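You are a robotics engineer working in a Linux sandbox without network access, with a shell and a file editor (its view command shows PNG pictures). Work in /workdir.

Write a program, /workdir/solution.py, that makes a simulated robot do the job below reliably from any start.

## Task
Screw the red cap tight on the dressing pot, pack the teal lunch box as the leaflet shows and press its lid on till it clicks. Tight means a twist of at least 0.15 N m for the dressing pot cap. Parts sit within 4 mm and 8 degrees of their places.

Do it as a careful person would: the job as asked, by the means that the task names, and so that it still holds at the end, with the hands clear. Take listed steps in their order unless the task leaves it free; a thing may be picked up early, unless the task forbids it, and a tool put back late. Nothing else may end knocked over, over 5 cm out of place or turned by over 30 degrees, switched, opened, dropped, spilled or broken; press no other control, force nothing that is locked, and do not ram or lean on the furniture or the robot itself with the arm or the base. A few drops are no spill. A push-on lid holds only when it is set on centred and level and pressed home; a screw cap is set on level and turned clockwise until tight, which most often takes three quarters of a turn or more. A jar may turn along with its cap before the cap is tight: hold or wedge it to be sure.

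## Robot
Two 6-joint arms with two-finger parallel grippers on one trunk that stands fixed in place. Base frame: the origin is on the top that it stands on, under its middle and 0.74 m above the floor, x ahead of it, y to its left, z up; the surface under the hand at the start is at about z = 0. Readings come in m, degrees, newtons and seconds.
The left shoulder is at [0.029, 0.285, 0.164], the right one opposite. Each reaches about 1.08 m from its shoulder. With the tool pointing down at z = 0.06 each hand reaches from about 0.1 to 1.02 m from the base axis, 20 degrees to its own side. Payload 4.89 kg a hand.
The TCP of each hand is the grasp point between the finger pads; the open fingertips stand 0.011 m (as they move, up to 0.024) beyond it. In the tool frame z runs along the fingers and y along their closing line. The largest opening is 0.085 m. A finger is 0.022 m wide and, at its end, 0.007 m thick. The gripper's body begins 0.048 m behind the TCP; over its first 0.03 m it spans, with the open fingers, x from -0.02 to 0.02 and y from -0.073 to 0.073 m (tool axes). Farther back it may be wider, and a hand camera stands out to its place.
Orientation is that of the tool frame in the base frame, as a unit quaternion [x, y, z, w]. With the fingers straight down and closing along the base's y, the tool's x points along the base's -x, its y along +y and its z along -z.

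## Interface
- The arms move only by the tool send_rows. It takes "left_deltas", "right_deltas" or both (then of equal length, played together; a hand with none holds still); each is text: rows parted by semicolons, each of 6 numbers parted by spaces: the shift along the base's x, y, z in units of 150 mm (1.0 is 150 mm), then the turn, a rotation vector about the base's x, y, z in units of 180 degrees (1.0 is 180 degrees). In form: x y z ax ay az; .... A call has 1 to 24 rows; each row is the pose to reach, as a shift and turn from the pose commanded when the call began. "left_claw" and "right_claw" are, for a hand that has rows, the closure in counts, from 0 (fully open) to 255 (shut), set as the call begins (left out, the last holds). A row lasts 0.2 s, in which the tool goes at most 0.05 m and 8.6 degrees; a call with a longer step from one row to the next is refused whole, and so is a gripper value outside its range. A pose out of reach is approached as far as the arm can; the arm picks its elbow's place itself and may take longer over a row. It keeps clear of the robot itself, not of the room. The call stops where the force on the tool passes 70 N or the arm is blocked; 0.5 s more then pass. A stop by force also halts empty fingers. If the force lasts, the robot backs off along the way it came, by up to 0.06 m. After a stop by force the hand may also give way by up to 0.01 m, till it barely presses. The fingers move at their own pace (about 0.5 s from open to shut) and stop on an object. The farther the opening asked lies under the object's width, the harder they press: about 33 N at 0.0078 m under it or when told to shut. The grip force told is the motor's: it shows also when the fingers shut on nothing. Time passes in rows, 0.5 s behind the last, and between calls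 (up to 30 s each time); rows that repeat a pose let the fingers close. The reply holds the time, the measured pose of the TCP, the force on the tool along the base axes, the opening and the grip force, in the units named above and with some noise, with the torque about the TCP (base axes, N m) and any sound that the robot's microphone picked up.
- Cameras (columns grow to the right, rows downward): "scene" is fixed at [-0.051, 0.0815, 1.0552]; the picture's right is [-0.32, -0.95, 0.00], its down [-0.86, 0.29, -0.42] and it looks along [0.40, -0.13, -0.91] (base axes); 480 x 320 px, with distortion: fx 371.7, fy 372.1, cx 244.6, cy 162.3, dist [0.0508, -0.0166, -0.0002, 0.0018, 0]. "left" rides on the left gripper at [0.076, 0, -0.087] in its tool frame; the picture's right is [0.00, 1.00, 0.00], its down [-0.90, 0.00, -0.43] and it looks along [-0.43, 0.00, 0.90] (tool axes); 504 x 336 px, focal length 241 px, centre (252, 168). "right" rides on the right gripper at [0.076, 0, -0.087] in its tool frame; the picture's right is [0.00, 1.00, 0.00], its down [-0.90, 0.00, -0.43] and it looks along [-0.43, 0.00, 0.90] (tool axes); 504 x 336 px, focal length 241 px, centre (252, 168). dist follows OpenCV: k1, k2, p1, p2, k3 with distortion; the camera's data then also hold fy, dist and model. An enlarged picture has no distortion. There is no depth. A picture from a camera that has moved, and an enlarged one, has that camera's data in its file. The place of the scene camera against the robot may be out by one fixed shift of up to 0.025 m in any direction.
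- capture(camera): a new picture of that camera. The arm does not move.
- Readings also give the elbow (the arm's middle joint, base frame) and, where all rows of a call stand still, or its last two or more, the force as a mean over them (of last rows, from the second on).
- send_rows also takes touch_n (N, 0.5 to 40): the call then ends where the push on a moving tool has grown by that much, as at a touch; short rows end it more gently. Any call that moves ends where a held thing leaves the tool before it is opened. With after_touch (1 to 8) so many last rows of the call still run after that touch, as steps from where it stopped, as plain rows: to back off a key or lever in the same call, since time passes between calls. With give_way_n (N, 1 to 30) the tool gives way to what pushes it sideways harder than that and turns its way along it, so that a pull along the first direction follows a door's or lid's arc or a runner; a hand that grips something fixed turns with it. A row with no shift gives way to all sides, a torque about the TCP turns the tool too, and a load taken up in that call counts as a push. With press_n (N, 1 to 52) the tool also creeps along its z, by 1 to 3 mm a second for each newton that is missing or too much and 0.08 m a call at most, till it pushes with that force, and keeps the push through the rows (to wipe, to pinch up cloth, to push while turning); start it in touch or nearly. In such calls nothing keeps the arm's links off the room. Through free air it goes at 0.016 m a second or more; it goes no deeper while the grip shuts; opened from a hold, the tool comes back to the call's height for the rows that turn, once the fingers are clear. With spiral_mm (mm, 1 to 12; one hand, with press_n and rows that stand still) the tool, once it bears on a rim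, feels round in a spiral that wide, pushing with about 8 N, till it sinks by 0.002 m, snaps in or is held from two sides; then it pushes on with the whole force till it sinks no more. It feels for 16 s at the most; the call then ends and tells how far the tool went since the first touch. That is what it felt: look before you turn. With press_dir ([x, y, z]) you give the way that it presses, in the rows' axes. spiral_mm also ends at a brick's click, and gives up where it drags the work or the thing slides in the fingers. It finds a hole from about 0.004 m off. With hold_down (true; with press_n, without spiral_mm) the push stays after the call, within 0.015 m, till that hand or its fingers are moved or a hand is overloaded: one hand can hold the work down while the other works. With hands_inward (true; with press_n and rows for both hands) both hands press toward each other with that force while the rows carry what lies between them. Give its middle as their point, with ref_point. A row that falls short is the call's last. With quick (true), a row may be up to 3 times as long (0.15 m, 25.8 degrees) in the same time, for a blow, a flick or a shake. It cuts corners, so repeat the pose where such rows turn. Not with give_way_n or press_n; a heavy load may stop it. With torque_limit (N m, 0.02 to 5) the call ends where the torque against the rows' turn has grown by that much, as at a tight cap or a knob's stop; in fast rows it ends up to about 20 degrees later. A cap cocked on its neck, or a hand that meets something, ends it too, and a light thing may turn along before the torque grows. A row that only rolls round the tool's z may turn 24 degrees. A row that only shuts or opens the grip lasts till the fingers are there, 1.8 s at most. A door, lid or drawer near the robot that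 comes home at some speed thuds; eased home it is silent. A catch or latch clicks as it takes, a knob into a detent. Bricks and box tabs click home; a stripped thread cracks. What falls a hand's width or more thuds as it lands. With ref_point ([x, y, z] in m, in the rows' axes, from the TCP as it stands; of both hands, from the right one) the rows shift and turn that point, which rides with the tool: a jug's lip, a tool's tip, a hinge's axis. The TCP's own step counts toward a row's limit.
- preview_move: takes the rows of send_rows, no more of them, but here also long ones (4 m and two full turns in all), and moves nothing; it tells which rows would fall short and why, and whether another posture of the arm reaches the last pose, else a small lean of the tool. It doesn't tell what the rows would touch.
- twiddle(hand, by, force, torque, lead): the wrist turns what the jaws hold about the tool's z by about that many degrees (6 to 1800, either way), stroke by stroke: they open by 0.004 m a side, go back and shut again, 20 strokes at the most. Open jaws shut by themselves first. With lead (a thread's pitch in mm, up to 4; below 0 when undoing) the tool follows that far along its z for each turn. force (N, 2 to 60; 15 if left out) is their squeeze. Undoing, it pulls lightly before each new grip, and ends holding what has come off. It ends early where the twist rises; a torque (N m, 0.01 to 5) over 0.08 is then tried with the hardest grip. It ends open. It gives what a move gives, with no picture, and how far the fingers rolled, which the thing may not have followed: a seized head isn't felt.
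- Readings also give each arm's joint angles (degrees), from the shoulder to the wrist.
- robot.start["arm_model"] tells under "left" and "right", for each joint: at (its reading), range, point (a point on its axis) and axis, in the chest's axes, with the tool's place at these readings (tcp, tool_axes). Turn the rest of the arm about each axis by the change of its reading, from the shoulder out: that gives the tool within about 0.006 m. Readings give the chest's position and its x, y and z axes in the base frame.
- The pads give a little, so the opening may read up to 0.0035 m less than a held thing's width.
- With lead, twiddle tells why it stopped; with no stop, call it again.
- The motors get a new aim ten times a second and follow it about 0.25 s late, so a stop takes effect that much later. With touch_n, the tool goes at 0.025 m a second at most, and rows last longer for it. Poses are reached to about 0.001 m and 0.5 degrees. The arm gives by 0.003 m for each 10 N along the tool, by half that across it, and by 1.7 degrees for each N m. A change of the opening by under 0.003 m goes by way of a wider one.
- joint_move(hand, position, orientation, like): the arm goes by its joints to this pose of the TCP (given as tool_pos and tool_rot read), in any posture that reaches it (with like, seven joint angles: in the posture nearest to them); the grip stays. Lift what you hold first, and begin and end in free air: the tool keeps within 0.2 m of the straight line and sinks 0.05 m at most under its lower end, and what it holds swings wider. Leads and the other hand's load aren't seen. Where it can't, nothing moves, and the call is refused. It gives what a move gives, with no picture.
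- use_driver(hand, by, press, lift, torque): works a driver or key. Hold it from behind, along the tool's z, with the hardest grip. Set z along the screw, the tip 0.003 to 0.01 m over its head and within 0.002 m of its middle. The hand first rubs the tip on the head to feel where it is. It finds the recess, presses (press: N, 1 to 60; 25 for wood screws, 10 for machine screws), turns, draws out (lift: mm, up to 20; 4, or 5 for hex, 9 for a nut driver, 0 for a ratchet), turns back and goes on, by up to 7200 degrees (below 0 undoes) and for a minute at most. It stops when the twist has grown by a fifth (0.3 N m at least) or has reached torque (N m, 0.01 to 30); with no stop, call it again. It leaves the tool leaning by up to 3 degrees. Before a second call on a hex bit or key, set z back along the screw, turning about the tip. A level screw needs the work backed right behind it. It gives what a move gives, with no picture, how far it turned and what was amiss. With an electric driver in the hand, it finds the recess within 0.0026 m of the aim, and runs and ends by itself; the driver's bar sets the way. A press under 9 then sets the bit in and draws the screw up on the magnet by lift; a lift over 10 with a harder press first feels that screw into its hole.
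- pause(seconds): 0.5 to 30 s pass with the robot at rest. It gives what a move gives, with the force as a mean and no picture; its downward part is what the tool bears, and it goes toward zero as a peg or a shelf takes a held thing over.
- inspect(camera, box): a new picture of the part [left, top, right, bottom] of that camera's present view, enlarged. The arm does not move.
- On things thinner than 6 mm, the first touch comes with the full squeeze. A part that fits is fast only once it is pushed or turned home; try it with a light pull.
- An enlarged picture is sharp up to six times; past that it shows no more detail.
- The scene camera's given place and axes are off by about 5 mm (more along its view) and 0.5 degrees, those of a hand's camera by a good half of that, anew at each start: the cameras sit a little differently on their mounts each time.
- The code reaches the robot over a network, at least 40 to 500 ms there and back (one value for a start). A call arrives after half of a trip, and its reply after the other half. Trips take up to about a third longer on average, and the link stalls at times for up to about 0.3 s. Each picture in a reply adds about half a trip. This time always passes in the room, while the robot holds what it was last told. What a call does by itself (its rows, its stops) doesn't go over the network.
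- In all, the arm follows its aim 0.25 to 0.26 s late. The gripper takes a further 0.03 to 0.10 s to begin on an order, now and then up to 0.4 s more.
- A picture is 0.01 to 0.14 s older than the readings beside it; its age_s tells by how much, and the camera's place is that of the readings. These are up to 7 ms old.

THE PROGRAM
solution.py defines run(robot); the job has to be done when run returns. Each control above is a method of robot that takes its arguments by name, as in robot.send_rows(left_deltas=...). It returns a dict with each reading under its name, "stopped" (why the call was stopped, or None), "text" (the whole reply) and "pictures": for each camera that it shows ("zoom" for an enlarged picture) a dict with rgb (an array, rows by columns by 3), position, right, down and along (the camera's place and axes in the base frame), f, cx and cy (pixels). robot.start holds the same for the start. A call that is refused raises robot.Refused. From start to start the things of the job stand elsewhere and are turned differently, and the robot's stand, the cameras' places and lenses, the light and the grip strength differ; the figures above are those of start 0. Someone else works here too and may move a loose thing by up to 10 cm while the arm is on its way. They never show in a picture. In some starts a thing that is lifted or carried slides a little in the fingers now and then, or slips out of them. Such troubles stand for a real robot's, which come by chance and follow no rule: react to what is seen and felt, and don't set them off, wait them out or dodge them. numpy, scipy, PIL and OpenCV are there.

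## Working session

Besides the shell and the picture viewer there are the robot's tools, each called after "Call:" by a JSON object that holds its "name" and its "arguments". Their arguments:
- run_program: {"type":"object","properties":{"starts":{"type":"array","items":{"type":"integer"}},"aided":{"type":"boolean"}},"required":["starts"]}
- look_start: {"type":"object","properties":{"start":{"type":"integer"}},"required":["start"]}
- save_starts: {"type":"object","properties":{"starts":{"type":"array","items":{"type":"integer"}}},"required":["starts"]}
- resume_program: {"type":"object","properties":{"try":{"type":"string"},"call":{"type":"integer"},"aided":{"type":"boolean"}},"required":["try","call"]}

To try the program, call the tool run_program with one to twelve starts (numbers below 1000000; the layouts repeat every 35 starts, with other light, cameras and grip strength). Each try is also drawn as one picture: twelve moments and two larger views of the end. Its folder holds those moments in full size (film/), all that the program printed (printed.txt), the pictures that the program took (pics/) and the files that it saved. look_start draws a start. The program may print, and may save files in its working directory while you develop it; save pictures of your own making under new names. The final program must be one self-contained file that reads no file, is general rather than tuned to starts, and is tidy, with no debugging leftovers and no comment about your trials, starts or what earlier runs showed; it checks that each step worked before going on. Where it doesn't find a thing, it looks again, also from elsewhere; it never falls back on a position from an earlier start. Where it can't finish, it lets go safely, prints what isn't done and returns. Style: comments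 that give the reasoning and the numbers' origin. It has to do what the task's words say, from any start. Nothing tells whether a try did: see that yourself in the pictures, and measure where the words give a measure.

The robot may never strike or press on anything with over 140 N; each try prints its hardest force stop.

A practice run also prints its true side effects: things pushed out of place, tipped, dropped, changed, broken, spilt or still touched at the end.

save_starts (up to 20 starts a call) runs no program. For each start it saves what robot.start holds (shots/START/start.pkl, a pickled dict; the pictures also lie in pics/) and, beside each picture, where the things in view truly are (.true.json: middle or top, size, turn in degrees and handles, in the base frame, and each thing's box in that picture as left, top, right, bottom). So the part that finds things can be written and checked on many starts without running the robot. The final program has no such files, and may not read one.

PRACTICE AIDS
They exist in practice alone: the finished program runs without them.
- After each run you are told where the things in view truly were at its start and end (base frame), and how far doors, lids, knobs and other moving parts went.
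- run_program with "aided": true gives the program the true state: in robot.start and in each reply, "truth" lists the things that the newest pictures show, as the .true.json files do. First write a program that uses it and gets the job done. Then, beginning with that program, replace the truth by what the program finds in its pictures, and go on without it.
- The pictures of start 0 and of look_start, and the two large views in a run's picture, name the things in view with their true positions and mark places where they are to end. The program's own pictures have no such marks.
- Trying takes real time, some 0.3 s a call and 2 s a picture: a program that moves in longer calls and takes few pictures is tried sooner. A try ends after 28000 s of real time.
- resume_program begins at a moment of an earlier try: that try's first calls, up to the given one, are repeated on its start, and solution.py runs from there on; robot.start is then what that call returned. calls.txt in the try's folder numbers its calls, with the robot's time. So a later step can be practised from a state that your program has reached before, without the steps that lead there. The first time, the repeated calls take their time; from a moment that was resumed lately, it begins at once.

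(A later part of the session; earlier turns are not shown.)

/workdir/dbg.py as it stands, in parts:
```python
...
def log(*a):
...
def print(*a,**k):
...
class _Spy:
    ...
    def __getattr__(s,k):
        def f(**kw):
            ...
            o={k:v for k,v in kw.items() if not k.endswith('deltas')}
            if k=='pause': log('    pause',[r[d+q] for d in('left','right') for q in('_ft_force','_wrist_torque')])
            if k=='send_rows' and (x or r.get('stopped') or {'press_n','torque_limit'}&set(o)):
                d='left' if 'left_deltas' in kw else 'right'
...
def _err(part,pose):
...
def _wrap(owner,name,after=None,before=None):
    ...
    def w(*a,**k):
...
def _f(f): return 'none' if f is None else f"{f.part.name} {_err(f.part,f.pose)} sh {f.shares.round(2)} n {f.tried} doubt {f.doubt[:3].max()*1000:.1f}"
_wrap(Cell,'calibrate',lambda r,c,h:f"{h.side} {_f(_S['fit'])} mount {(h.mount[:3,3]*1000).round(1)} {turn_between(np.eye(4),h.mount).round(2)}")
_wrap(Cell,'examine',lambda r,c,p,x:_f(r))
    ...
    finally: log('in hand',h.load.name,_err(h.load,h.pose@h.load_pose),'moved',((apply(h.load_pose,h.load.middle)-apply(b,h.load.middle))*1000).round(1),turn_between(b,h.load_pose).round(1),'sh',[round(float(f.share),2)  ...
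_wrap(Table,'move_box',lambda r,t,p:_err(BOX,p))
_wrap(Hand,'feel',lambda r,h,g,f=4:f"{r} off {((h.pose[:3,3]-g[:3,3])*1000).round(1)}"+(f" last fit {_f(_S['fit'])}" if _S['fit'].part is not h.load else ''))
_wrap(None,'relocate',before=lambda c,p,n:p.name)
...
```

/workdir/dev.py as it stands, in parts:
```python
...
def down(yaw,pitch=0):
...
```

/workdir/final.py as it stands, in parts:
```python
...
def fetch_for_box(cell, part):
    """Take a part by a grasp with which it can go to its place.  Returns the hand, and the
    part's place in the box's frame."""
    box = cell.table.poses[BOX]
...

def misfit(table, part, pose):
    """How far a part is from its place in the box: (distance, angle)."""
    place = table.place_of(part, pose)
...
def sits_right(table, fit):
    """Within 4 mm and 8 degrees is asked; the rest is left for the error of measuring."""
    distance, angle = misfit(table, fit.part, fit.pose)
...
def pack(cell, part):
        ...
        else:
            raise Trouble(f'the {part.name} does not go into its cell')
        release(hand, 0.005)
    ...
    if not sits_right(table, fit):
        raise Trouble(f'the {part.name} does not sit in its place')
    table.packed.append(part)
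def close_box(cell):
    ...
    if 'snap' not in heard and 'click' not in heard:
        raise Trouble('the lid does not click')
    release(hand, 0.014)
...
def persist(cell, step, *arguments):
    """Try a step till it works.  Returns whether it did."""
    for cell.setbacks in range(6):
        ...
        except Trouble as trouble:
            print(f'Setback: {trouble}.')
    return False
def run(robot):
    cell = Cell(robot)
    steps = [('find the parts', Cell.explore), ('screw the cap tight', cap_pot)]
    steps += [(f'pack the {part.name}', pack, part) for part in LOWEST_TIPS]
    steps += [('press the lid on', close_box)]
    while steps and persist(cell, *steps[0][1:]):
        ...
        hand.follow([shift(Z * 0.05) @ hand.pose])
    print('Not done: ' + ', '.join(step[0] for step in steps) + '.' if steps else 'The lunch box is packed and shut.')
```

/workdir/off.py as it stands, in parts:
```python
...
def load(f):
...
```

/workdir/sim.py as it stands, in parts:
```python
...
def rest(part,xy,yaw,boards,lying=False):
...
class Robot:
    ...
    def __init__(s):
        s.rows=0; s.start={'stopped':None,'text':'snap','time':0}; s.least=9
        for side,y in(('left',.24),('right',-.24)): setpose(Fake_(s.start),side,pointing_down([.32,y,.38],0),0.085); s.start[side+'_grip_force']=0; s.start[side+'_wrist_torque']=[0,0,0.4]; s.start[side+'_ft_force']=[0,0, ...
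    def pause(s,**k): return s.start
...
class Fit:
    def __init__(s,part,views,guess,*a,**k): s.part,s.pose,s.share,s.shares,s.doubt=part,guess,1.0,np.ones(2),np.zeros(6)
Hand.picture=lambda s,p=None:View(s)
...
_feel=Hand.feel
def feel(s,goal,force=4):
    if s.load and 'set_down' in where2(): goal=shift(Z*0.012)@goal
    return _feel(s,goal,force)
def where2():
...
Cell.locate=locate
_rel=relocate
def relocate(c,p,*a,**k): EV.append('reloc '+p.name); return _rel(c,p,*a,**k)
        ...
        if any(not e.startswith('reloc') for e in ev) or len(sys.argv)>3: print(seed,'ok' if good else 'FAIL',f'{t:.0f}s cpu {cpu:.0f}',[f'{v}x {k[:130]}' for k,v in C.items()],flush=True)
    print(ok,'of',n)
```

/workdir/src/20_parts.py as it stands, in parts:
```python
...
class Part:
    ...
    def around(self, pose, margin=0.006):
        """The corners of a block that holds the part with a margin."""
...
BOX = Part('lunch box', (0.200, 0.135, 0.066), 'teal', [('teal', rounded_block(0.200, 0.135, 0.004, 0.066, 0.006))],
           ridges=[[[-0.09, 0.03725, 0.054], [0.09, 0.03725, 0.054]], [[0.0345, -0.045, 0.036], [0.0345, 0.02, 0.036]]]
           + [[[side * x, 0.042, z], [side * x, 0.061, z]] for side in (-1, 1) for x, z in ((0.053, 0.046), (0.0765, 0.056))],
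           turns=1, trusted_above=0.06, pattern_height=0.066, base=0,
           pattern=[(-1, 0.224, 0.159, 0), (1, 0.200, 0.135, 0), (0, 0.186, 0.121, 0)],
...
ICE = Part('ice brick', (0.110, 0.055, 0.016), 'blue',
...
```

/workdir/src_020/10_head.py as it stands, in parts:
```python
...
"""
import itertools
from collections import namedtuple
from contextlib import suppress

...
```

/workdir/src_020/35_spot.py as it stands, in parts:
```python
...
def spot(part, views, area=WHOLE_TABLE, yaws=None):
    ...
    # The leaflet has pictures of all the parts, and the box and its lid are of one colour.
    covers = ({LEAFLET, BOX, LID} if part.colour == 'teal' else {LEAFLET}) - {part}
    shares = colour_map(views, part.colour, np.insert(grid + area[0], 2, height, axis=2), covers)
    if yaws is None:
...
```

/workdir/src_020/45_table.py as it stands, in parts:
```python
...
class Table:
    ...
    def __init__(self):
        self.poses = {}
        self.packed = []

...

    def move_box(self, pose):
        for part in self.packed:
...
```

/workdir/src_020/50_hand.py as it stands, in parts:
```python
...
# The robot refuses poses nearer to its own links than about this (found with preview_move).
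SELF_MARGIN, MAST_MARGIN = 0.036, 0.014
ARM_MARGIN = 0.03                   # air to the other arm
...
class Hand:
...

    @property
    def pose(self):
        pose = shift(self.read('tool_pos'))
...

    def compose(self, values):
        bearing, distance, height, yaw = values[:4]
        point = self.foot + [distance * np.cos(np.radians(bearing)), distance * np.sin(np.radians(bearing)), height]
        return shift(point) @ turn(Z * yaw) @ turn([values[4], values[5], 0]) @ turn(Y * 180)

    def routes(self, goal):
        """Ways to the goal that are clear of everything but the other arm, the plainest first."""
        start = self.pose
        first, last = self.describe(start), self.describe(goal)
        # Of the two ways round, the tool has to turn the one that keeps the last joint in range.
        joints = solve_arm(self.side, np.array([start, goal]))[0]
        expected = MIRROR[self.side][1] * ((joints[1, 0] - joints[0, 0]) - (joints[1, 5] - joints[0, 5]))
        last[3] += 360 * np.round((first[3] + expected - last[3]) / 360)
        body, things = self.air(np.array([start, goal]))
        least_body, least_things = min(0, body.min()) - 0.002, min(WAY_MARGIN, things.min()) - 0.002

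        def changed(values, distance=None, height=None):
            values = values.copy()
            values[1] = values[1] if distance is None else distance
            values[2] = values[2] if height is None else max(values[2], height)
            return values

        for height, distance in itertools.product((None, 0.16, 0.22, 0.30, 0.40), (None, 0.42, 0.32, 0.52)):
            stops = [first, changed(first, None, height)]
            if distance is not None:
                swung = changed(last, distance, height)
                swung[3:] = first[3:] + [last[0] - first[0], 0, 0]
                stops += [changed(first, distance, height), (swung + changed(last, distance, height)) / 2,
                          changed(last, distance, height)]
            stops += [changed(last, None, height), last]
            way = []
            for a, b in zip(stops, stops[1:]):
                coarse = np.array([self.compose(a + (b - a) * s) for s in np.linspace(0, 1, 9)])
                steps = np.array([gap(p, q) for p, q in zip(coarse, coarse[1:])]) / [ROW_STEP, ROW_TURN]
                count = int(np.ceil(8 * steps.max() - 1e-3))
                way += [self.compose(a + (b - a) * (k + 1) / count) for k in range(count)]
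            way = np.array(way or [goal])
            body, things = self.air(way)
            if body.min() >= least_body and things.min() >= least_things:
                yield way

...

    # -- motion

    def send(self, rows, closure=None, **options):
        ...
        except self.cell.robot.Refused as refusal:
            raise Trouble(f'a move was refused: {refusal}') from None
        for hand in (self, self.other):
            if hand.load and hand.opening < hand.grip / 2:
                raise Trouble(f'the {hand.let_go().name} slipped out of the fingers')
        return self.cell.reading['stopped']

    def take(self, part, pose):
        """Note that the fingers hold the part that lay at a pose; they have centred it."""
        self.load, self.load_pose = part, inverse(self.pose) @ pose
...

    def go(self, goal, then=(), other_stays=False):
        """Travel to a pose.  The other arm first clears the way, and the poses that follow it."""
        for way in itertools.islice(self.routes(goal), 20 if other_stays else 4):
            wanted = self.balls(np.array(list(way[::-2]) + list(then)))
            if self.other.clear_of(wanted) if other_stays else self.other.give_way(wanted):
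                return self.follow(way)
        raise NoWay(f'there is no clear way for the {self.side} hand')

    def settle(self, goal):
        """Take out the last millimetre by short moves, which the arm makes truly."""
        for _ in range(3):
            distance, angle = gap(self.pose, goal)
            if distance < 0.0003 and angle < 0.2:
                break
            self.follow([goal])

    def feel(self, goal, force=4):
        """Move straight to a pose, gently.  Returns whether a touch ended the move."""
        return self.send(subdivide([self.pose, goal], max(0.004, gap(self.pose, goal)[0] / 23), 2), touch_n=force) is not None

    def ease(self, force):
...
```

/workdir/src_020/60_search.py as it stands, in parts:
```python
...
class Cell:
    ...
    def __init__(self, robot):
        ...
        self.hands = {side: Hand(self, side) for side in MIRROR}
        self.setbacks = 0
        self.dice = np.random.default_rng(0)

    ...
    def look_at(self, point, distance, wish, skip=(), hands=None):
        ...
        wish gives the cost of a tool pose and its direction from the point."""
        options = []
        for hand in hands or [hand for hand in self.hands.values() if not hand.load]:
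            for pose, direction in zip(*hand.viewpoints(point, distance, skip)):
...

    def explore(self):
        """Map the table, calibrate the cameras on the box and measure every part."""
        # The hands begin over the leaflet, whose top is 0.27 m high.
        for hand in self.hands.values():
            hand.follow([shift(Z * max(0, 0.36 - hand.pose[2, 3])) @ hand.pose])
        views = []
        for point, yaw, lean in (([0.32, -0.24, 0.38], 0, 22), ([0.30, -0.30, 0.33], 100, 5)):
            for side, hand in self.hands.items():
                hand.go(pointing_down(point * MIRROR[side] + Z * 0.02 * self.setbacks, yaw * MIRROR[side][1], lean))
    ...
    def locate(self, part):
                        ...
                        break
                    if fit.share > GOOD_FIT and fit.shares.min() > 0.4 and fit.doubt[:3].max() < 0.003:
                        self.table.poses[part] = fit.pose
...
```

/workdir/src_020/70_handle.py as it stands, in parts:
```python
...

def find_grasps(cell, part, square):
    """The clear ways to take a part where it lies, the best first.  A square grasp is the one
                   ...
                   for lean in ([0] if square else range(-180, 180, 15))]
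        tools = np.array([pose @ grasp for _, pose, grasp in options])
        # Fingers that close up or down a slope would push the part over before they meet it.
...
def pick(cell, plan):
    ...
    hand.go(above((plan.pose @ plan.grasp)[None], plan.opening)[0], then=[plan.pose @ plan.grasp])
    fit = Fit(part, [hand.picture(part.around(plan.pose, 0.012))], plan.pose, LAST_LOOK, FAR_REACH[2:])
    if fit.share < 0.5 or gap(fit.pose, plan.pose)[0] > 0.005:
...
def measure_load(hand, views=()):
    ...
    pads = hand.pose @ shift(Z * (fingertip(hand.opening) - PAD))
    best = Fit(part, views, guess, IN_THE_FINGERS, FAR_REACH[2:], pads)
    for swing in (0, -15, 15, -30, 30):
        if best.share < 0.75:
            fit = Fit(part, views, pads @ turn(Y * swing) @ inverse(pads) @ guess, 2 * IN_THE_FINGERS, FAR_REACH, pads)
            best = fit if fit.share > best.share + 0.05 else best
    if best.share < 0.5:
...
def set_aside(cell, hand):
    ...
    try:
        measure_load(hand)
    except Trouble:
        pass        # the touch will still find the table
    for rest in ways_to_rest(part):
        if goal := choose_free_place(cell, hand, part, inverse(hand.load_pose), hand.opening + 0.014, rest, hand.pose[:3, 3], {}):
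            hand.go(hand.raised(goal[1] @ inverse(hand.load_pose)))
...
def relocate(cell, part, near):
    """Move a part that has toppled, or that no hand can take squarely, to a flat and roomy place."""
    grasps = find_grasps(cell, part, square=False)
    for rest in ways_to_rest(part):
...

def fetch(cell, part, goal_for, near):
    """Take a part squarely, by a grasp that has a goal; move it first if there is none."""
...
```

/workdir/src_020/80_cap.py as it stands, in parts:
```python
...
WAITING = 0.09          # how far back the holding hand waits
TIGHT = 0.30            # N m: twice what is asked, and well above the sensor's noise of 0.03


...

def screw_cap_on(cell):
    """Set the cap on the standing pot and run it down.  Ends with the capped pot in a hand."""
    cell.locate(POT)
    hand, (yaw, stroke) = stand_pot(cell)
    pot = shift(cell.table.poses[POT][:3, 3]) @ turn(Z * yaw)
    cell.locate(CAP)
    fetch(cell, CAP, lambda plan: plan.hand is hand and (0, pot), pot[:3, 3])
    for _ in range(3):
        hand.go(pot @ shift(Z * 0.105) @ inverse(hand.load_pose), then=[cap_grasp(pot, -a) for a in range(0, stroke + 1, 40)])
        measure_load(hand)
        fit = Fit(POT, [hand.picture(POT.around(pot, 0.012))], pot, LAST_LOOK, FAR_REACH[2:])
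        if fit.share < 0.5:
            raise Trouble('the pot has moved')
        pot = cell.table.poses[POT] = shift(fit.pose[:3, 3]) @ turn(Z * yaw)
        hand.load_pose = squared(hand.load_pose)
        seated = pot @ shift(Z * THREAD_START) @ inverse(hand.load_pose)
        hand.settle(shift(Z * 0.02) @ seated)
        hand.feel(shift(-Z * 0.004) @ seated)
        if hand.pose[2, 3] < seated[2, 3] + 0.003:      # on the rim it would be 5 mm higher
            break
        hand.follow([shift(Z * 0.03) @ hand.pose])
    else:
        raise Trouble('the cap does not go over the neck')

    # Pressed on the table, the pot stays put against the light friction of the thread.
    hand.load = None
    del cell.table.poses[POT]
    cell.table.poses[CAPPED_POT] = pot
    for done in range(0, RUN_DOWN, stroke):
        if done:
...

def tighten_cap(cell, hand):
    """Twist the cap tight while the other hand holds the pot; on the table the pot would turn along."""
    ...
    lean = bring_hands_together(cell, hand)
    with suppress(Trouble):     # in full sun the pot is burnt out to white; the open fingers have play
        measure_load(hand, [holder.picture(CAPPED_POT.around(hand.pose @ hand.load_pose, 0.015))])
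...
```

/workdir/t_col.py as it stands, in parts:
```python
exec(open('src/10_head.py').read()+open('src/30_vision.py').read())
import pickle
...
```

```bash
cd /workdir; python - <<'E'
def sub(f,a,b):
    s=open(f).read(); assert s.count(a)==1,(f,a,s.count(a)); open(f,'w').write(s.replace(a,b))
def between(f,a,b,new):
    s=open(f).read(); i=s.index(a); j=s.index(b,i) if b else len(s); open(f,'w').write(s[:i]+new+s[j:])

f='src/50_hand.py'
sub(f,"SELF_MARGIN, MAST_MARGIN = 0.036, 0.014","SELF_MARGIN, MAST_MARGIN = 0.034, 0.014")
between(f,"    def compose(self, values):","    # -- motion",'''    def compose(self, values):
        """The poses for an array of descriptions."""
        bearing, distance, height, yaw, lean_x, lean_y = np.transpose(values)
        poses = np.tile(np.eye(4), (len(values), 1, 1))
        poses[:, :3, :3] = (Rotation.from_rotvec(np.outer(yaw, Z), degrees=True)
                            * Rotation.from_rotvec(np.outer(lean_x, X) + np.outer(lean_y, Y), degrees=True)).as_matrix()
        poses[:, :3, 3] = self.foot + np.column_stack([distance * np.cos(np.radians(bearing)),
                                                       distance * np.sin(np.radians(bearing)), height])
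        return poses @ turn(Y * 180)

    def way_through(self, stops):
        """Poses a row apart that lead through some described stops."""
        values = []
        for a, b in zip(stops, stops[1:]):
            coarse = self.compose(np.linspace(a, b, 9))
            steps = np.array([gap(p, q) for p, q in zip(coarse, coarse[1:])]) / [ROW_STEP, ROW_TURN]
            values += list(np.linspace(a, b, 1 + int(np.ceil(8 * steps.max() - 1e-3)))[1:])
        return self.compose(values or stops[-1:])

    def routes(self, goal, other_stays=False):
        """Clear ways to the goal, the plainest first.  The other arm counts only if it stays."""
        ends = np.array([self.pose, goal])
        first, last = self.describe(ends[0]), self.describe(ends[1])
        # Of the two ways round, the tool has to turn the one that keeps the last joint in range.
        joints = solve_arm(self.side, ends)[0]
        expected = MIRROR[self.side][1] * ((joints[1, 0] - joints[0, 0]) - (joints[1, 5] - joints[0, 5]))
        last[3] += 360 * np.round((first[3] + expected - last[3]) / 360)
        other = self.other.balls(self.other.pose[None])

        def least_air(poses):
            arm = ball_gap(self.balls(poses), other).min() if other_stays else np.inf
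            return np.append(np.min(self.air(poses), 1), arm)

        # A way may be as tight as its own ends are.
        needed = np.minimum(least_air(ends), [0, WAY_MARGIN, ARM_MARGIN]) - 0.002

        def changed(values, distance=None, height=None):
            values = values.copy()
            values[1] = values[1] if distance is None else distance
            values[2] = values[2] if height is None else max(values[2], height)
            return values

        def plain_stops():
            for height, distance in itertools.product((None, 0.16, 0.22, 0.30, 0.40), (None, 0.42, 0.32, 0.52)):
                middle = []
                if distance is not None:
                    swung = changed(last, distance, height)
                    swung[3:] = first[3:] + [last[0] - first[0], 0, 0]
                    middle = [changed(first, distance, height), (swung + changed(last, distance, height)) / 2,
                              changed(last, distance, height)]
                yield [first, changed(first, None, height), *middle, changed(last, None, height), last]

        def escapes(end):
            """Random roomy stops that can be reached straight from an end of the way."""
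            for _ in range(60):
                stop = changed(end, *self.cell.dice.uniform([0.28, 0.1], [0.55, 0.5]))
                stop[[0, 3]] += self.cell.dice.normal(0, [15, 35])
                stop[4:] *= self.cell.dice.uniform(0, 1) ** 2
                if (least_air(self.way_through([end, stop])) >= needed).all():
                    yield stop

        roundabout = ([first, a, b, last] for a, b in zip(escapes(first), escapes(last)))
        for stops in itertools.chain(plain_stops(), roundabout):
            way = self.way_through(stops)
            if (least_air(way) >= needed).all():
                yield way

    def clear_of(self, balls):
        return ball_gap(self.balls(self.pose[None]), balls.reshape(-1, 4))[0] > ARM_MARGIN

    def give_way(self, wanted):
        """Leave the room that the given balls fill.  Returns whether that could be done."""
        wanted = wanted.reshape(-1, 4)
        if self.clear_of(wanted):
            return True
        inward = MIRROR[self.side][1]
        parks = self.compose([[bearing * inward, distance, height, (bearing - 20) * inward, 0, 0]
                              for bearing in range(-60, 121, 20) for distance in (0.28, 0.4) for height in (0.25, 0.4, 0.6)])
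        body, things = self.air(parks)
        air = np.array([ball_gap(balls[None], wanted)[0] for balls in self.balls(parks)])
        good = (body > 0) & (things > WAY_MARGIN) & (air > ARM_MARGIN) & [self.other.clear_of(b) for b in self.balls(parks)]
        cost = np.array([gap(self.pose, park)[0] for park in parks]) - 4 * np.minimum(air, 0.12)
        for park in parks[good][np.argsort(cost[good])[:5]]:
            for way in self.routes(park, other_stays=True):
                self.follow(way)
                return True
        return False

''')
sub(f,'''            raise Trouble(f'a move was refused: {refusal}') from None
        for hand in (self, self.other):
            if hand.load and hand.opening < hand.grip / 2:
                raise Trouble(f'the {hand.let_go().name} slipped out of the fingers')
''','''            raise Trouble(f'a move was refused: {refusal}') from None
        self.cell.sounds += re.findall(r'heard: (.*)', self.cell.reading['text'])
        for hand in (self, self.other):
            if hand.load and hand.opening < hand.grip / 2:
                part = hand.let_go()
                self.cell.table.let_fall(part)
                raise Trouble(f'the {part.name} slipped out of the fingers')
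''')
between(f,"    def go(self, goal","    def feel(",'''    def go(self, goal, then=(), other_stays=False):
        """Travel to a pose.  The other arm first clears the way, and the poses that follow it."""
        for second_try in (False, True):
            if second_try:      # the arms may stand in each other's way: this one steps back by 0.1 m
                self.give_way(self.other.balls(self.other.pose[None]) + [0, 0, 0, 0.1])
            for way in itertools.islice(self.routes(goal, other_stays), 3):
                wanted = self.balls(np.array(list(way[::-2]) + list(then)))
                if self.other.clear_of(wanted) if other_stays else self.other.give_way(wanted):
                    return self.follow(way)
        raise NoWay(f'there is no clear way for the {self.side} hand')

    def settle(self, goal):
        """Get exactly to a pose nearby.  Each move ends about half a millimetre off at random, so
        damped corrections are made till one lands well."""
        for share in (1, 1, 0.7, 0.7, 0.7, 0.7, 0.7):
            if (np.abs(goal - self.pose)[:3, 3] < [0.0004, 0.0004, 0.0008]).all() and gap(self.pose, goal)[1] < 0.6:
                break
            self.follow([blend(self.pose, goal, share)])

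''')
sub('src/10_head.py',"import itertools\n","import itertools\nimport re\n")

f='src/45_table.py'
sub(f,'''    @property
    def leaflet_foot''','''    def over_box(self, pose, margin=0.0):
        return (np.abs((inverse(self.poses[BOX]) @ pose)[:2, 3]) < BOX.size[:2] / 2 + margin).all()

    def let_fall(self, part):
        """Expect a part that was lost in the air on the table below, or on the box."""
        pose = self.poses[part]
        self.poses[part] = shift(Z * (PLACES[LID][2] * self.over_box(pose, 0.05) - pose[2, 3])) @ pose

    @property
    def leaflet_foot''')

f='src/35_spot.py'
sub(f,'''    covers = ({LEAFLET, BOX, LID} if part.colour == 'teal' else {LEAFLET}) - {part}
''','''    lid_on_box = LID in views[0].things and views[0].things[LID][2, 3] > 0.03
    covers = ({LEAFLET, BOX, LID} if part.colour == 'teal' and not lid_on_box else {LEAFLET}) - {part}
''')

f='src/60_search.py'
sub(f,"        self.setbacks = 0\n","        self.sounds = []\n        self.setbacks = 0\n")
between(f,"        options = []\n        for hand in hands or","    def explore",'''        hands = hands or [hand for hand in self.hands.values() if not hand.load]
        for farther in (0, 0.07, 0.14):
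            options = [(hand.effort(pose) + 60 * np.linalg.norm(point - hand.foot) + wish(pose, direction) + self.whim(), hand, pose)
                       for hand in hands for pose, direction in zip(*hand.viewpoints(point, distance + farther, skip))]
            for _, hand, pose in sorted(options, key=lambda option: option[0])[:5]:
                with suppress(NoWay):
                    hand.look_from(pose, point)
                    return hand
        raise Trouble('no camera can get a view of the place')

''')
sub(f,'''        for hand in self.hands.values():
            self.calibrate(hand)
        for part in LOOSE_PARTS:
            self.locate(part)
''','''        for hand in self.hands.values():
            self.calibrate(hand)
        for part in LOOSE_PARTS:
            self.locate(part)
''')
between(f,"                    if fit.share > GOOD_FIT and fit.shares.min()",None,'''                    if (fit.share > GOOD_FIT and fit.shares.min() > 0.4 and fit.doubt[:3].max() < 0.003
                            and lowest(part, fit.pose) > -0.008):
                        return self.table.note(part, fit.pose)
                    pose = fit.pose if fit.share > 0.3 else pose
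        raise Trouble(f'the {part.name} is nowhere to be seen')

    def look_into_box(self, parts):
        """Measure the box and parts that should sit in it.  Returns the fit of each."""
        box, views = self.table.poses[BOX], []
        point = apply(box, np.mean([PLACES[part] + part.middle for part in parts], 0))

        def wish(_, direction):
            return (abs(angle_between(direction, Z) - 13)
                    + sum(2 * max(0, 22 - angle_between(direction, view.camera[:3, 3] - point)) for view in views))

        for _ in range(2):
            views.append(self.look_at(point, 0.27, wish, (BOX, *PLACES)).picture(BOX.around(box)))
        if LID not in parts:
            fit = Fit(BOX, views, box, ON_THE_TABLE)
            if fit.share < GOOD_FIT:
                raise Trouble('the box is not where it was')
            self.table.note(BOX, fit.pose)
        # Down in the box's shade the ice brick's height does not show well; it is felt for instead.
        return [confirm(part, views, self.table.place_of(part), ON_THE_TABLE / 3 if part is ICE else IN_THE_BOX)
                for part in parts]


''')
between('src/45_table.py',"    def move_box(","    def over_box",'''    def note(self, part, pose):
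        """Take down a new pose, and return it.  The box takes its contents along; full, it looks
        much the same from both ends, and is taken not to have been turned round."""
        if part is BOX:
            pose = min(pose, pose @ turn(Z * 180), key=lambda option: gap(option, self.poses[BOX])[1])
            for inside in self.packed:
                self.poses[inside] = pose @ inverse(self.poses[BOX]) @ self.poses[inside]
        self.poses[part] = pose
        return pose

''')
sub('src/45_table.py',"self.packed = []","self.packed = set()")

f='src/70_handle.py'
between(f,"def find_grasps(","        tools = np.array([pose @ grasp for _, pose",'''def find_grasps(cell, part, leans=None):
    """The clear ways to take a part where it lies, the best first.  With leans given, only the
    pinch that it is packed by counts, with the tool leaning from the part's top by one of them."""
    pose = cell.table.poses[part]
    if not part.turns and tilt_of(pose) > 3:
        level = apply(inverse(pose), pose[:3, 3] + np.cross(Z, pose[:3, 2]))
        pose = pose @ turn(Z * np.degrees(np.arctan2(-level[0], level[1])))
    poses = [pose @ turn(Z * angle) for angle in range(0, 360, 360 // part.turns if part.turns else 15)]
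    plans = []
    for rank, (yaw, width, tips, slides) in enumerate(part.pinches[:1] if leans else part.pinches):
        options = [((0.4 if leans else 0.06) * abs(lean) + 150 * abs(slide) + rank, pose, pinch_pose(yaw + back, width, tips, slide, lean))
                   for pose in poses for back in ((0, 180) if part.turns == 1 else (0,)) for slide in slides
                   for lean in leans or range(-180, 180, 15)]
''')
sub(f,"fit = Fit(part, [hand.picture(part.around(plan.pose, 0.012))], plan.pose, LAST_LOOK, FAR_REACH[2:])","fit = confirm(part, [hand.picture(part.around(plan.pose, 0.012))], plan.pose)")
sub(f,'''    best = Fit(part, views, guess, IN_THE_FINGERS, FAR_REACH[2:], pads)
    for swing in (0, -15, 15, -30, 30):
        if best.share < 0.75:
            fit = Fit(part, views, pads @ turn(Y * swing) @ inverse(pads) @ guess, 2 * IN_THE_FINGERS, FAR_REACH, pads)
''','''    best = confirm(part, views, guess, IN_THE_FINGERS, pads)
    for swing in (0, -15, 15, -30, 30):
        if best.share < 0.75:
            fit = Fit(part, views, pads @ turn(Y * swing) @ inverse(pads) @ guess, SHAKEN, FAR_REACH, pads, expected=True)
''')
sub(f,'''    try:
        measure_load(hand)
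    except Trouble:
        pass        # the touch will still find the table
''','''    with suppress(Trouble):     # unmeasured, the touch will still find the table
        measure_load(hand)
''')
sub(f,"grasps = find_grasps(cell, part, square=False)","grasps = find_grasps(cell, part)")
between(f,"def fetch(",None,'''def fetch(cell, part, goal_for, near, leans=(0,)):
    """Take a part from its top, by a grasp that has a goal; move it first if there is none."""
    for _ in range(4):
        if plan := best_plan(find_grasps(cell, part, leans), goal_for):
            pick(cell, plan)
            return plan
        relocate(cell, part, near)
    raise Trouble(f'the {part.name} cannot be taken from its top')


''')

f='src/80_cap.py'
between(f,"def screw_cap_on(","    for done in range(0, RUN_DOWN",'''def screw_cap_on(cell):
    """Set the cap on the standing pot and run it down.  Ends with the capped pot in a hand."""
    cell.locate(POT)
    hand, (yaw, stroke) = stand_pot(cell)
    pot = shift(cell.table.poses[POT][:3, 3]) @ turn(Z * yaw)
    fetch(cell, CAP, lambda plan: plan.hand is hand and (0, pot), pot[:3, 3])
    hand.go(pot @ shift(Z * 0.105) @ inverse(hand.load_pose), then=[cap_grasp(pot, -a) for a in range(0, stroke + 1, 40)])
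    measure_load(hand)
    fit = confirm(POT, [hand.picture(POT.around(pot, 0.012))], pot)
    if fit.share < 0.5:
        raise Trouble('the pot has moved')
    pot = shift(fit.pose[:3, 3]) @ turn(Z * yaw)
    hand.load_pose = squared(hand.load_pose)
    seated = pot @ shift(Z * THREAD_START) @ inverse(hand.load_pose)
    hand.settle(shift(Z * 0.012) @ seated)
    if not hand.feel(shift(-Z * 0.005) @ seated):
        raise Trouble('the pot is not under the cap')

    # The thread takes at the first touch, so from here on the two count as one thing.
    cap, hand.load = hand.load_pose, None
    del cell.table.poses[POT]
    cell.table.poses[CAPPED_POT] = pot
    if hand.pose[2, 3] > seated[2, 3] + 0.004:      # on the rim it stands 5 mm higher
        hand.send([hand.pose] * 4, press_n=10, spiral_mm=3)
        hand.ease(10)
    pot[:2, 3] = (hand.pose @ cap)[:2, 3]
    # Pressed on the table, the pot stays put against the light friction of the thread.
''')
between(f,"    with suppress(Trouble):     # in full sun",None,'''    with suppress(Trouble):     # unmeasured, the open fingers still have play enough
        measure_load(hand, [holder.picture(CAPPED_POT.around(hand.pose @ hand.load_pose, 0.015))])
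    pot = hand.pose @ squared(hand.load_pose)
    hold = side_grasp(pot, lean)
    hand.follow([turned_about(pot, hand.pose, 30)])
    start, idle = hand.pose, read_twist(hand)
    try:
        holder.settle(hold @ shift(-Z * 0.05))
        if holder.feel(hold):
            raise Trouble('the holding hand did not get round the pot')
        holder.settle(hold)
        holder.grasp(POT.size[0])
        for _ in range(14):
            stroke = [turned_about(pot, hand.pose, -2.5 * (k + 1)) for k in range(24)]
            if hand.send(stroke, torque_limit=TIGHT) and abs(read_twist(hand) - idle) > TIGHT_ENOUGH:
                break
            hand.set_opening(0.056)
            hand.follow([start])
            hand.grasp(CAP.size[0])
        else:
            raise Trouble('the cap does not come tight')
    finally:
        if hand.load and holder.opening < 0.02:     # the thread had not taken, and only the cap came up
            hand.load, hand.load_pose = CAP, hand.load_pose @ shift(Z * CAP_SEAT)
        holder.set_opening(0.07)
        holder.follow([hold @ shift(-Z * WAITING)], step=0.02)
    cell.cap_is_tight = True
    set_aside(cell, hand)


def find_cap(cell):
    """Find the cap, on the pot or off it.  Returns whether it is on."""
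    poses = cell.table.poses
    if CAPPED_POT not in poses:
        with suppress(Trouble):
            if POT not in poses or gap(cell.locate(CAP), poses[POT] @ shift(Z * CAP_SEAT))[0] > 0.015:
                return False
        poses[CAPPED_POT] = poses.pop(POT, poses[CAP])
        del poses[CAP]
    try:
        cell.locate(CAPPED_POT)
    except Trouble:
        poses[POT] = poses[CAP] = poses.pop(CAPPED_POT)
        raise
    return True


def cap_pot(cell):
    if cell.cap_is_tight:
        return
    if find_cap(cell):
        hand = fetch(cell, CAPPED_POT, lambda plan: (0, None), cell.table.poses[CAPPED_POT][:3, 3]).hand
    else:
        hand = screw_cap_on(cell)
    tighten_cap(cell, hand)


''')
sub(f,'''            if POT not in poses or gap(cell.locate(CAP), poses[POT] @ shift(Z * CAP_SEAT))[0] > 0.015:
                return False
''','''            cap = cell.locate(CAP)
            if POT not in poses or gap(cap, poses[POT] @ shift(Z * CAP_SEAT))[0] > 0.015:
                return False
''')
sub(f,"def tighten_cap(",'''def read_twist(hand):
    """The torque about the upright at the hand, as the mean of a few readings at rest."""
    twists = []
    for _ in range(3):
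        hand.cell.reading = hand.cell.robot.pause(seconds=0.5)
        twists.append(hand.read('wrist_torque')[2])
    return np.mean(twists)


def tighten_cap(''')
sub(f,"TIGHT = 0.30            # N m: twice what is asked, and well above the sensor's noise of 0.03","TIGHT = 0.30            # N m: twice what is asked, and well above the sensor's noise of 0.03\nTIGHT_ENOUGH = 0.19     # what must still be read when the turn has stopped")
sub('src/60_search.py',"        self.sounds = []\n","        self.sounds = []\n        self.cap_is_tight = False\n")
E
cat > src/90_job.py <<'E'
# ---------------------------------------------------------------------------------------------
# Packing the box

FINGER_PLAY = 0.005     # how far the fingers open to let go in the box


def lowest_clear(table, tool, opening):
    """The cells have no room for the fingers.  This is the tool's pose raised till they clear the
    walls and what is packed; the part slides the rest of the way."""
    tools = np.array([shift(Z * rise) @ tool for rise in np.arange(0, 0.04, 0.001)])
    loose = table.poses.keys() - table.packed - {BOX}
    clear = table.thing_gap(place_balls(tools, gripper_balls(opening + FINGER_PLAY)), loose, 0) > 0
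    return tools[np.argmax(clear) if clear.any() else -1]


def fetch_for_box(cell, part, leans):
    """Take a part by a grasp with which it can go to its place.  Returns the hand, and the
    part's place in the box's frame."""
    table, box = cell.table, cell.table.poses[BOX]
    places = [box @ shift(PLACES[part]) @ turn(Z * yaw) for yaw in range(0, 360, 360 // (part.turns or 4))]

    def goal_for(plan):
        goals = np.array([lowest_clear(table, place @ plan.grasp, plan.width) @ inverse(plan.grasp) for place in places])
        return choose_goal(plan.hand, plan.grasp, goals, 600 * goals[:, 2, 3] + cell.whim(len(goals)))

    plan = fetch(cell, part, goal_for, box[:3, 3], leans)
    return plan.hand, shift(PLACES[part]) @ turn(Z * yaw_of(inverse(box) @ plan.goal))


def sight_box(hand, wary):
    """The box's pose from right above it, or None if it is not where it was.  From so near its
    ends hardly show, so a wary look also tries whether it fits better pushed lengthwise."""
    box = hand.cell.table.poses[BOX]
    view = hand.picture(BOX.around(box))
    # Its height is left a little free: that takes up what is left of the camera's error.
    spread = spreads(0.003, 0.003, 0.0015, 0.002, 0.002, 2)
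    fit = confirm(BOX, [view], box, spread)
    for slide in np.arange(-0.102, 0.11, 0.012) if wary else ():
        if confirm(BOX, [view], box @ shift(X * slide), spread).hits > 1.1 * fit.hits + 2:
            return None
    return shift(Z * (box - fit.pose)[2, 3]) @ fit.pose if fit.share > 0.5 else None


def put_in(cell, part):
    """Fetch a part and let it into its cell."""
    table, wary = cell.table, True
    hand, place = fetch_for_box(cell, part, leans=(0, -15, 15, -30, 30))
    for _ in range(4):
        hand.go(hand.raised(table.poses[BOX] @ place @ inverse(hand.load_pose)))
        measure_load(hand)
        box = sight_box(hand, wary)
        wary = box is not None
        if box is None:
            cell.locate(BOX)
            continue
        table.note(BOX, box)
        if not part.turns:
            hand.load_pose = squared(hand.load_pose)
        seated = box @ place @ inverse(hand.load_pose)
        tool = lowest_clear(table, seated, hand.opening)
        hand.settle(shift(Z * (CLUTTER + 0.006 - PLACES[part][2])) @ seated)
        if not hand.feel(tool) and part in (ICE, FORK):     # these two hang free till they drop
            hand.settle(tool)
        if hand.pose[2, 3] < tool[2, 3] + 0.004:
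            release(hand, FINGER_PLAY)
            table.poses[part] = box @ place
            return
        hand.withdraw()
    raise Trouble(f'the {part.name} does not go into its cell')


def touch_top(cell, part):
    """Set the shut fingers of a hand lightly on the middle of a part in the box.  Returns the hand."""
    table = cell.table
    points = [apply(pose, Z * part.size[2]) for pose in (table.poses[part], table.place_of(part))]
    options = []
    for hand, yaw, lean in itertools.product(cell.hands.values(), range(0, 360, 90), (0, -15, 15)):
        tools = np.array([pointing_down(point, yaw_of(table.poses[BOX]) + yaw, lean) @ shift(-Z * fingertip(0)) for point in points])
        body, things = hand.air(np.concatenate([tools, above(tools, 0)]), 0, (part,), 0)
        if body.min() > 0:
            options.append((hand.effort(tools[0]) + abs(lean) - 8000 * min(things.min(), 0.004) + cell.whim(), hand, tools[0]))
    if not options:
        raise Trouble(f'no hand can reach the {part.name}')
    _, hand, tool = min(options, key=lambda option: option[0])
    hand.set_opening(0)
    hand.go(above(tool[None], 0)[0], then=[tool])
    hand.settle(shift(Z * 0.012) @ tool)
    if not hand.feel(shift(-Z * 0.02) @ tool, 3):
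        raise Trouble(f'the {part.name} is not under the fingers')
    return hand


def lies_low(cell, part):
    """Feel whether a part lies on its seat; caught on a kerb, its middle is 4 mm higher."""
    hand = touch_top(cell, part)
    height = apply(hand.pose, Z * fingertip(0))[2] - 0.011 * np.sin(np.radians(tilt_of(hand.pose)))
    hand.withdraw()
    return height < apply(cell.table.place_of(part), Z * part.size[2])[2] + 0.002


def coax(cell, part):
    """Draw a part that is caught in its cell to its place, under a light press of the fingertips.
    A small circle at the end takes up the error of measuring."""
    pose, place = cell.table.poses[part], cell.table.place_of(part)
    hand = touch_top(cell, part)
    offset = (apply(place, Z * part.size[2]) - apply(pose, Z * part.size[2])) * [1, 1, 0]
    there = shift(offset) @ turned_about(shift(hand.pose[:3, 3]), hand.pose, yaw_of(inverse(pose) @ place))
    circle = [shift(apply(turn(Z * angle), X * 0.002)) @ there for angle in range(0, 361, 45)]
    hand.send([blend(hand.pose, there, share) for share in np.linspace(0, 1, 13)] + circle + [there], press_n=4)
    hand.ease(4)
    hand.withdraw()


def misfit(table, part, pose):
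    """How far a part is from its place in the box: (distance, angle)."""
    place = table.place_of(part, pose)
    return np.linalg.norm(apply(pose, part.middle) - apply(place, part.middle)), gap(pose, place)[1]


def sits_right(table, part, pose):
    """Within 4 mm and 8 degrees is asked; the rest is left for the error of measuring."""
    distance, angle = misfit(table, part, pose)
    return distance < 0.0034 and angle < 6


def pack(cell, part):
    table = cell.table
    table.packed.discard(part)
    if cell.setbacks:
        cell.locate(BOX)
    distance, angle = misfit(table, part, cell.locate(part))
    if distance < 0.05 and angle < 45 and not find_grasps(cell, part):
        coax(cell, part)
    elif not sits_right(table, part, table.poses[part]):
        put_in(cell, part)
    fit, = cell.look_into_box([part])
    if fit.share < 0.5 or not sits_right(table, part, table.note(part, fit.pose)) or part is ICE and not lies_low(cell, part):
        raise Trouble(f'the {part.name} does not sit in its place')
    table.packed.add(part)


def check_packing(cell):
    """A last look at what lies on top, before the lid hides it."""
    if cell.setbacks:
        cell.locate(BOX)
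    for fit in cell.look_into_box(CONTENTS[1:]):
        if fit.share < 0.5 or not sits_right(cell.table, fit.part, fit.pose):
            pack(cell, fit.part)


def press_lid_on(cell):
    table = cell.table
    if cell.setbacks:
        if table.over_box(cell.locate(LID), 0.06) and table.poses[LID][2, 3] > 0.02:
            relocate(cell, LID, table.poses[LID][:3, 3])
        check_packing(cell)
    cell.locate(LID)
    hand, place = fetch_for_box(cell, LID, leans=(0,))
    hand.go(hand.raised(table.poses[BOX] @ place @ inverse(hand.load_pose)))
    measure_load(hand)
    seated = table.poses[BOX] @ place @ inverse(hand.load_pose)
    hand.settle(shift(Z * 0.016) @ seated)
    cell.sounds.clear()
    if not hand.feel(shift(-Z * 0.003) @ seated):
        raise Trouble('the box is not under the lid')
    if hand.pose[2, 3] > seated[2, 3] + 0.006:      # centred, it first touches 3 mm high; on the rim, 10
        hand.send([hand.pose] * 4, press_n=10, spiral_mm=4)
    # It snaps at about 20 N.  The push goes well past that, so that it is home all round.
    for force in (15, 25, 35, 48):
        hand.send([hand.pose] * 6, press_n=force)
        clicked = any('snap' in sound or 'click' in sound for sound in cell.sounds)
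        if clicked and force >= 35:
            break
    hand.ease(force)
    if not clicked:
        raise Trouble('the lid does not click')
    table.packed.add(LID)
    release(hand, 0.014)


def close_box(cell):
    if LID not in cell.table.packed:
        press_lid_on(cell)
    fit, = cell.look_into_box([LID])
    if fit.share < 0.5 or not sits_right(cell.table, LID, fit.pose):
        raise Trouble('the lid has clicked, but is not seen to sit square on the box')


# ---------------------------------------------------------------------------------------------
# The job

def recover(cell):
    """Get the hands empty and up out of the clutter."""
    for hand in cell.hands.values():
        if not hand.load:
            if hand.read('grip_force') > 3:
                hand.set_opening(hand.opening + 0.012)
            hand.withdraw()
    for hand in cell.hands.values():
        if hand.load:
            set_aside(cell, hand)


def persist(cell, step, *arguments):
    """Try a step till it works.  Returns whether it did."""
    for cell.setbacks in range(8):
        try:
            recover(cell)
            step(cell, *arguments)
            return True
        except Trouble as trouble:
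            print(f'Setback: {trouble}.')
    return False


def run(robot):
    cell = Cell(robot)
    steps = [('find the parts', Cell.explore), ('screw the cap tight', cap_pot)]
    steps += [(f'pack the {part.name}', pack, part) for part in CONTENTS]
    steps += [('check the packing', check_packing), ('press the lid on', close_box)]
    while steps and persist(cell, *steps[0][1:]):
        steps.pop(0)
    persist(cell, recover)
    print('Not done: ' + ', '.join(step[0] for step in steps) + '.' if steps else 'The lunch box is packed and shut.')
E
python - <<'E'
s=open('src/20_parts.py').read().rstrip('\n')
s+="\nCONTENTS = [part for part in PLACES if part is not LID]\n\n\n"
open('src/20_parts.py','w').write(s)
s=open('dbg.py').read()
s=s.replace("_wrap(Table,'move_box',lambda r,t,p:_err(BOX,p))","_wrap(None,'sight_box',lambda r,h,w:'None' if r is None else _err(BOX,r))\n_wrap(None,'coax',before=lambda c,p:f'{p.name} {_err(p,c.table.poses[p])} {(inverse(c.table.place_of(p))@c.table.poses[p])[:3,3].round(4)}')\n_wrap(None,'touch_top',lambda h,c,p:f\"{h.side} lean {180-tilt_of(h.pose):.0f} high {1000*(apply(h.pose,Z*fingertip(0))[2]-apply(c.table.place_of(p),Z*p.size[2])[2]):.1f}\")\n_wrap(None,'read_twist',lambda r,h:round(r,2))\n_wrap(None,'release',before=lambda h,p:f'{h.load.name} {((inverse(h.cell.table.poses[BOX])@h.pose@h.load_pose)[:3,3]-PLACES.get(h.load,0)).round(4)*1000 if p<0.01 or h.load is LID else 0}')")
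s=s.replace("            if k=='pause': log('    pause',[r[d+q] for d in('left','right') for q in('_ft_force','_wrist_torque')])\n","")
s=s.replace("(x or r.get('stopped') or {'press_n','torque_limit'}&set(o))","(x or r.get('stopped') and 'touch_n' not in o or {'press_n','torque_limit'}&set(o))")
s=s.replace("f\"{h.side} {_f(_S['fit'])} mount","f\"{h.side} {_err(BOX,c.table.poses[BOX])} {[round(float(f.share),2) for f in _S['fits'][-2:]]} mount")
s=s.replace("+(f\" last fit {_f(_S['fit'])}\" if _S['fit'].part is not h.load else '')","+(f\" last fit {_f(_S['fit'])}\" if _S['fit'].part not in(h.load,BOX) else '')")
open('dbg.py','w').write(s)
s=open('sim.py').read()
s=s.replace("s.start={'stopped':None,'text':'snap','time':0}","s.start={'stopped':None,'text':'heard: snap','time':0}")
s=s.replace("s.part,s.pose,s.share,s.shares,s.doubt=part,guess,1.0,np.ones(2),np.zeros(6)","s.part,s.pose,s.share,s.shares,s.doubt,s.hits=part,guess,1.0,np.ones(2),np.zeros(6),100")
s=s.replace("""    return _feel(s,goal,force)""","""    w=where2()
    if 'screw_cap_on' in w[1] or 'press_lid_on' in w[1]: _feel(s,shift(Z*0.005)@goal,force); return True
    if 'touch_top' in w[1]: _feel(s,shift(Z*0.02)@goal,force); return True
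    return _feel(s,goal,force)""")
s=s.replace("_rel=relocate","import itertools as _it; _tw=_it.cycle([0,0.3])\ndef read_twist(h): return next(_tw)\n_pi=release\ndef release(h,p):\n    if p<0.01: RISE.append((h.load.name[:4],round(180-tilt_of(h.pose)),round(1000*apply(h.pose,Z*fingertip(h.opening))[2])))\n    _pi(h,p)\nRISE=[]\n_rel=relocate")
s=s.replace("    print(ok,'of',n)","    print(ok,'of',n,sorted(collections.Counter(RISE).items()))")
open('sim.py','w').write(s)
E
sh mk.sh; export OMP_NUM_THREADS=1 OPENBLAS_NUM_THREADS=1; python sim.py 0 4 v & python sim.py 54 55 v; wait
```

```text
1937 final.py
0 ok 316s cpu 35 ['1x reloc cap']
54 ok 364s cpu 39 ['1x reloc dressing pot', '1x reloc cap']
1 of 1 [(('capp', 0, 54), 1), (('chic', 0, 65), 1), (('fork', 0, 66), 1), (('ice ', 0, 35), 1), (('sala', 0, 45), 1)]
1 ok 302s cpu 34 []
2 ok 374s cpu 35 ['1x reloc dressing pot', '1x reloc cap']
3 ok 310s cpu 23 []
4 of 4 [(('capp', 0, 54), 4), (('chic', 0, 65), 4), (('fork', 0, 66), 4), (('ice ', 0, 35), 4), (('sala', 0, 45), 4)]
```

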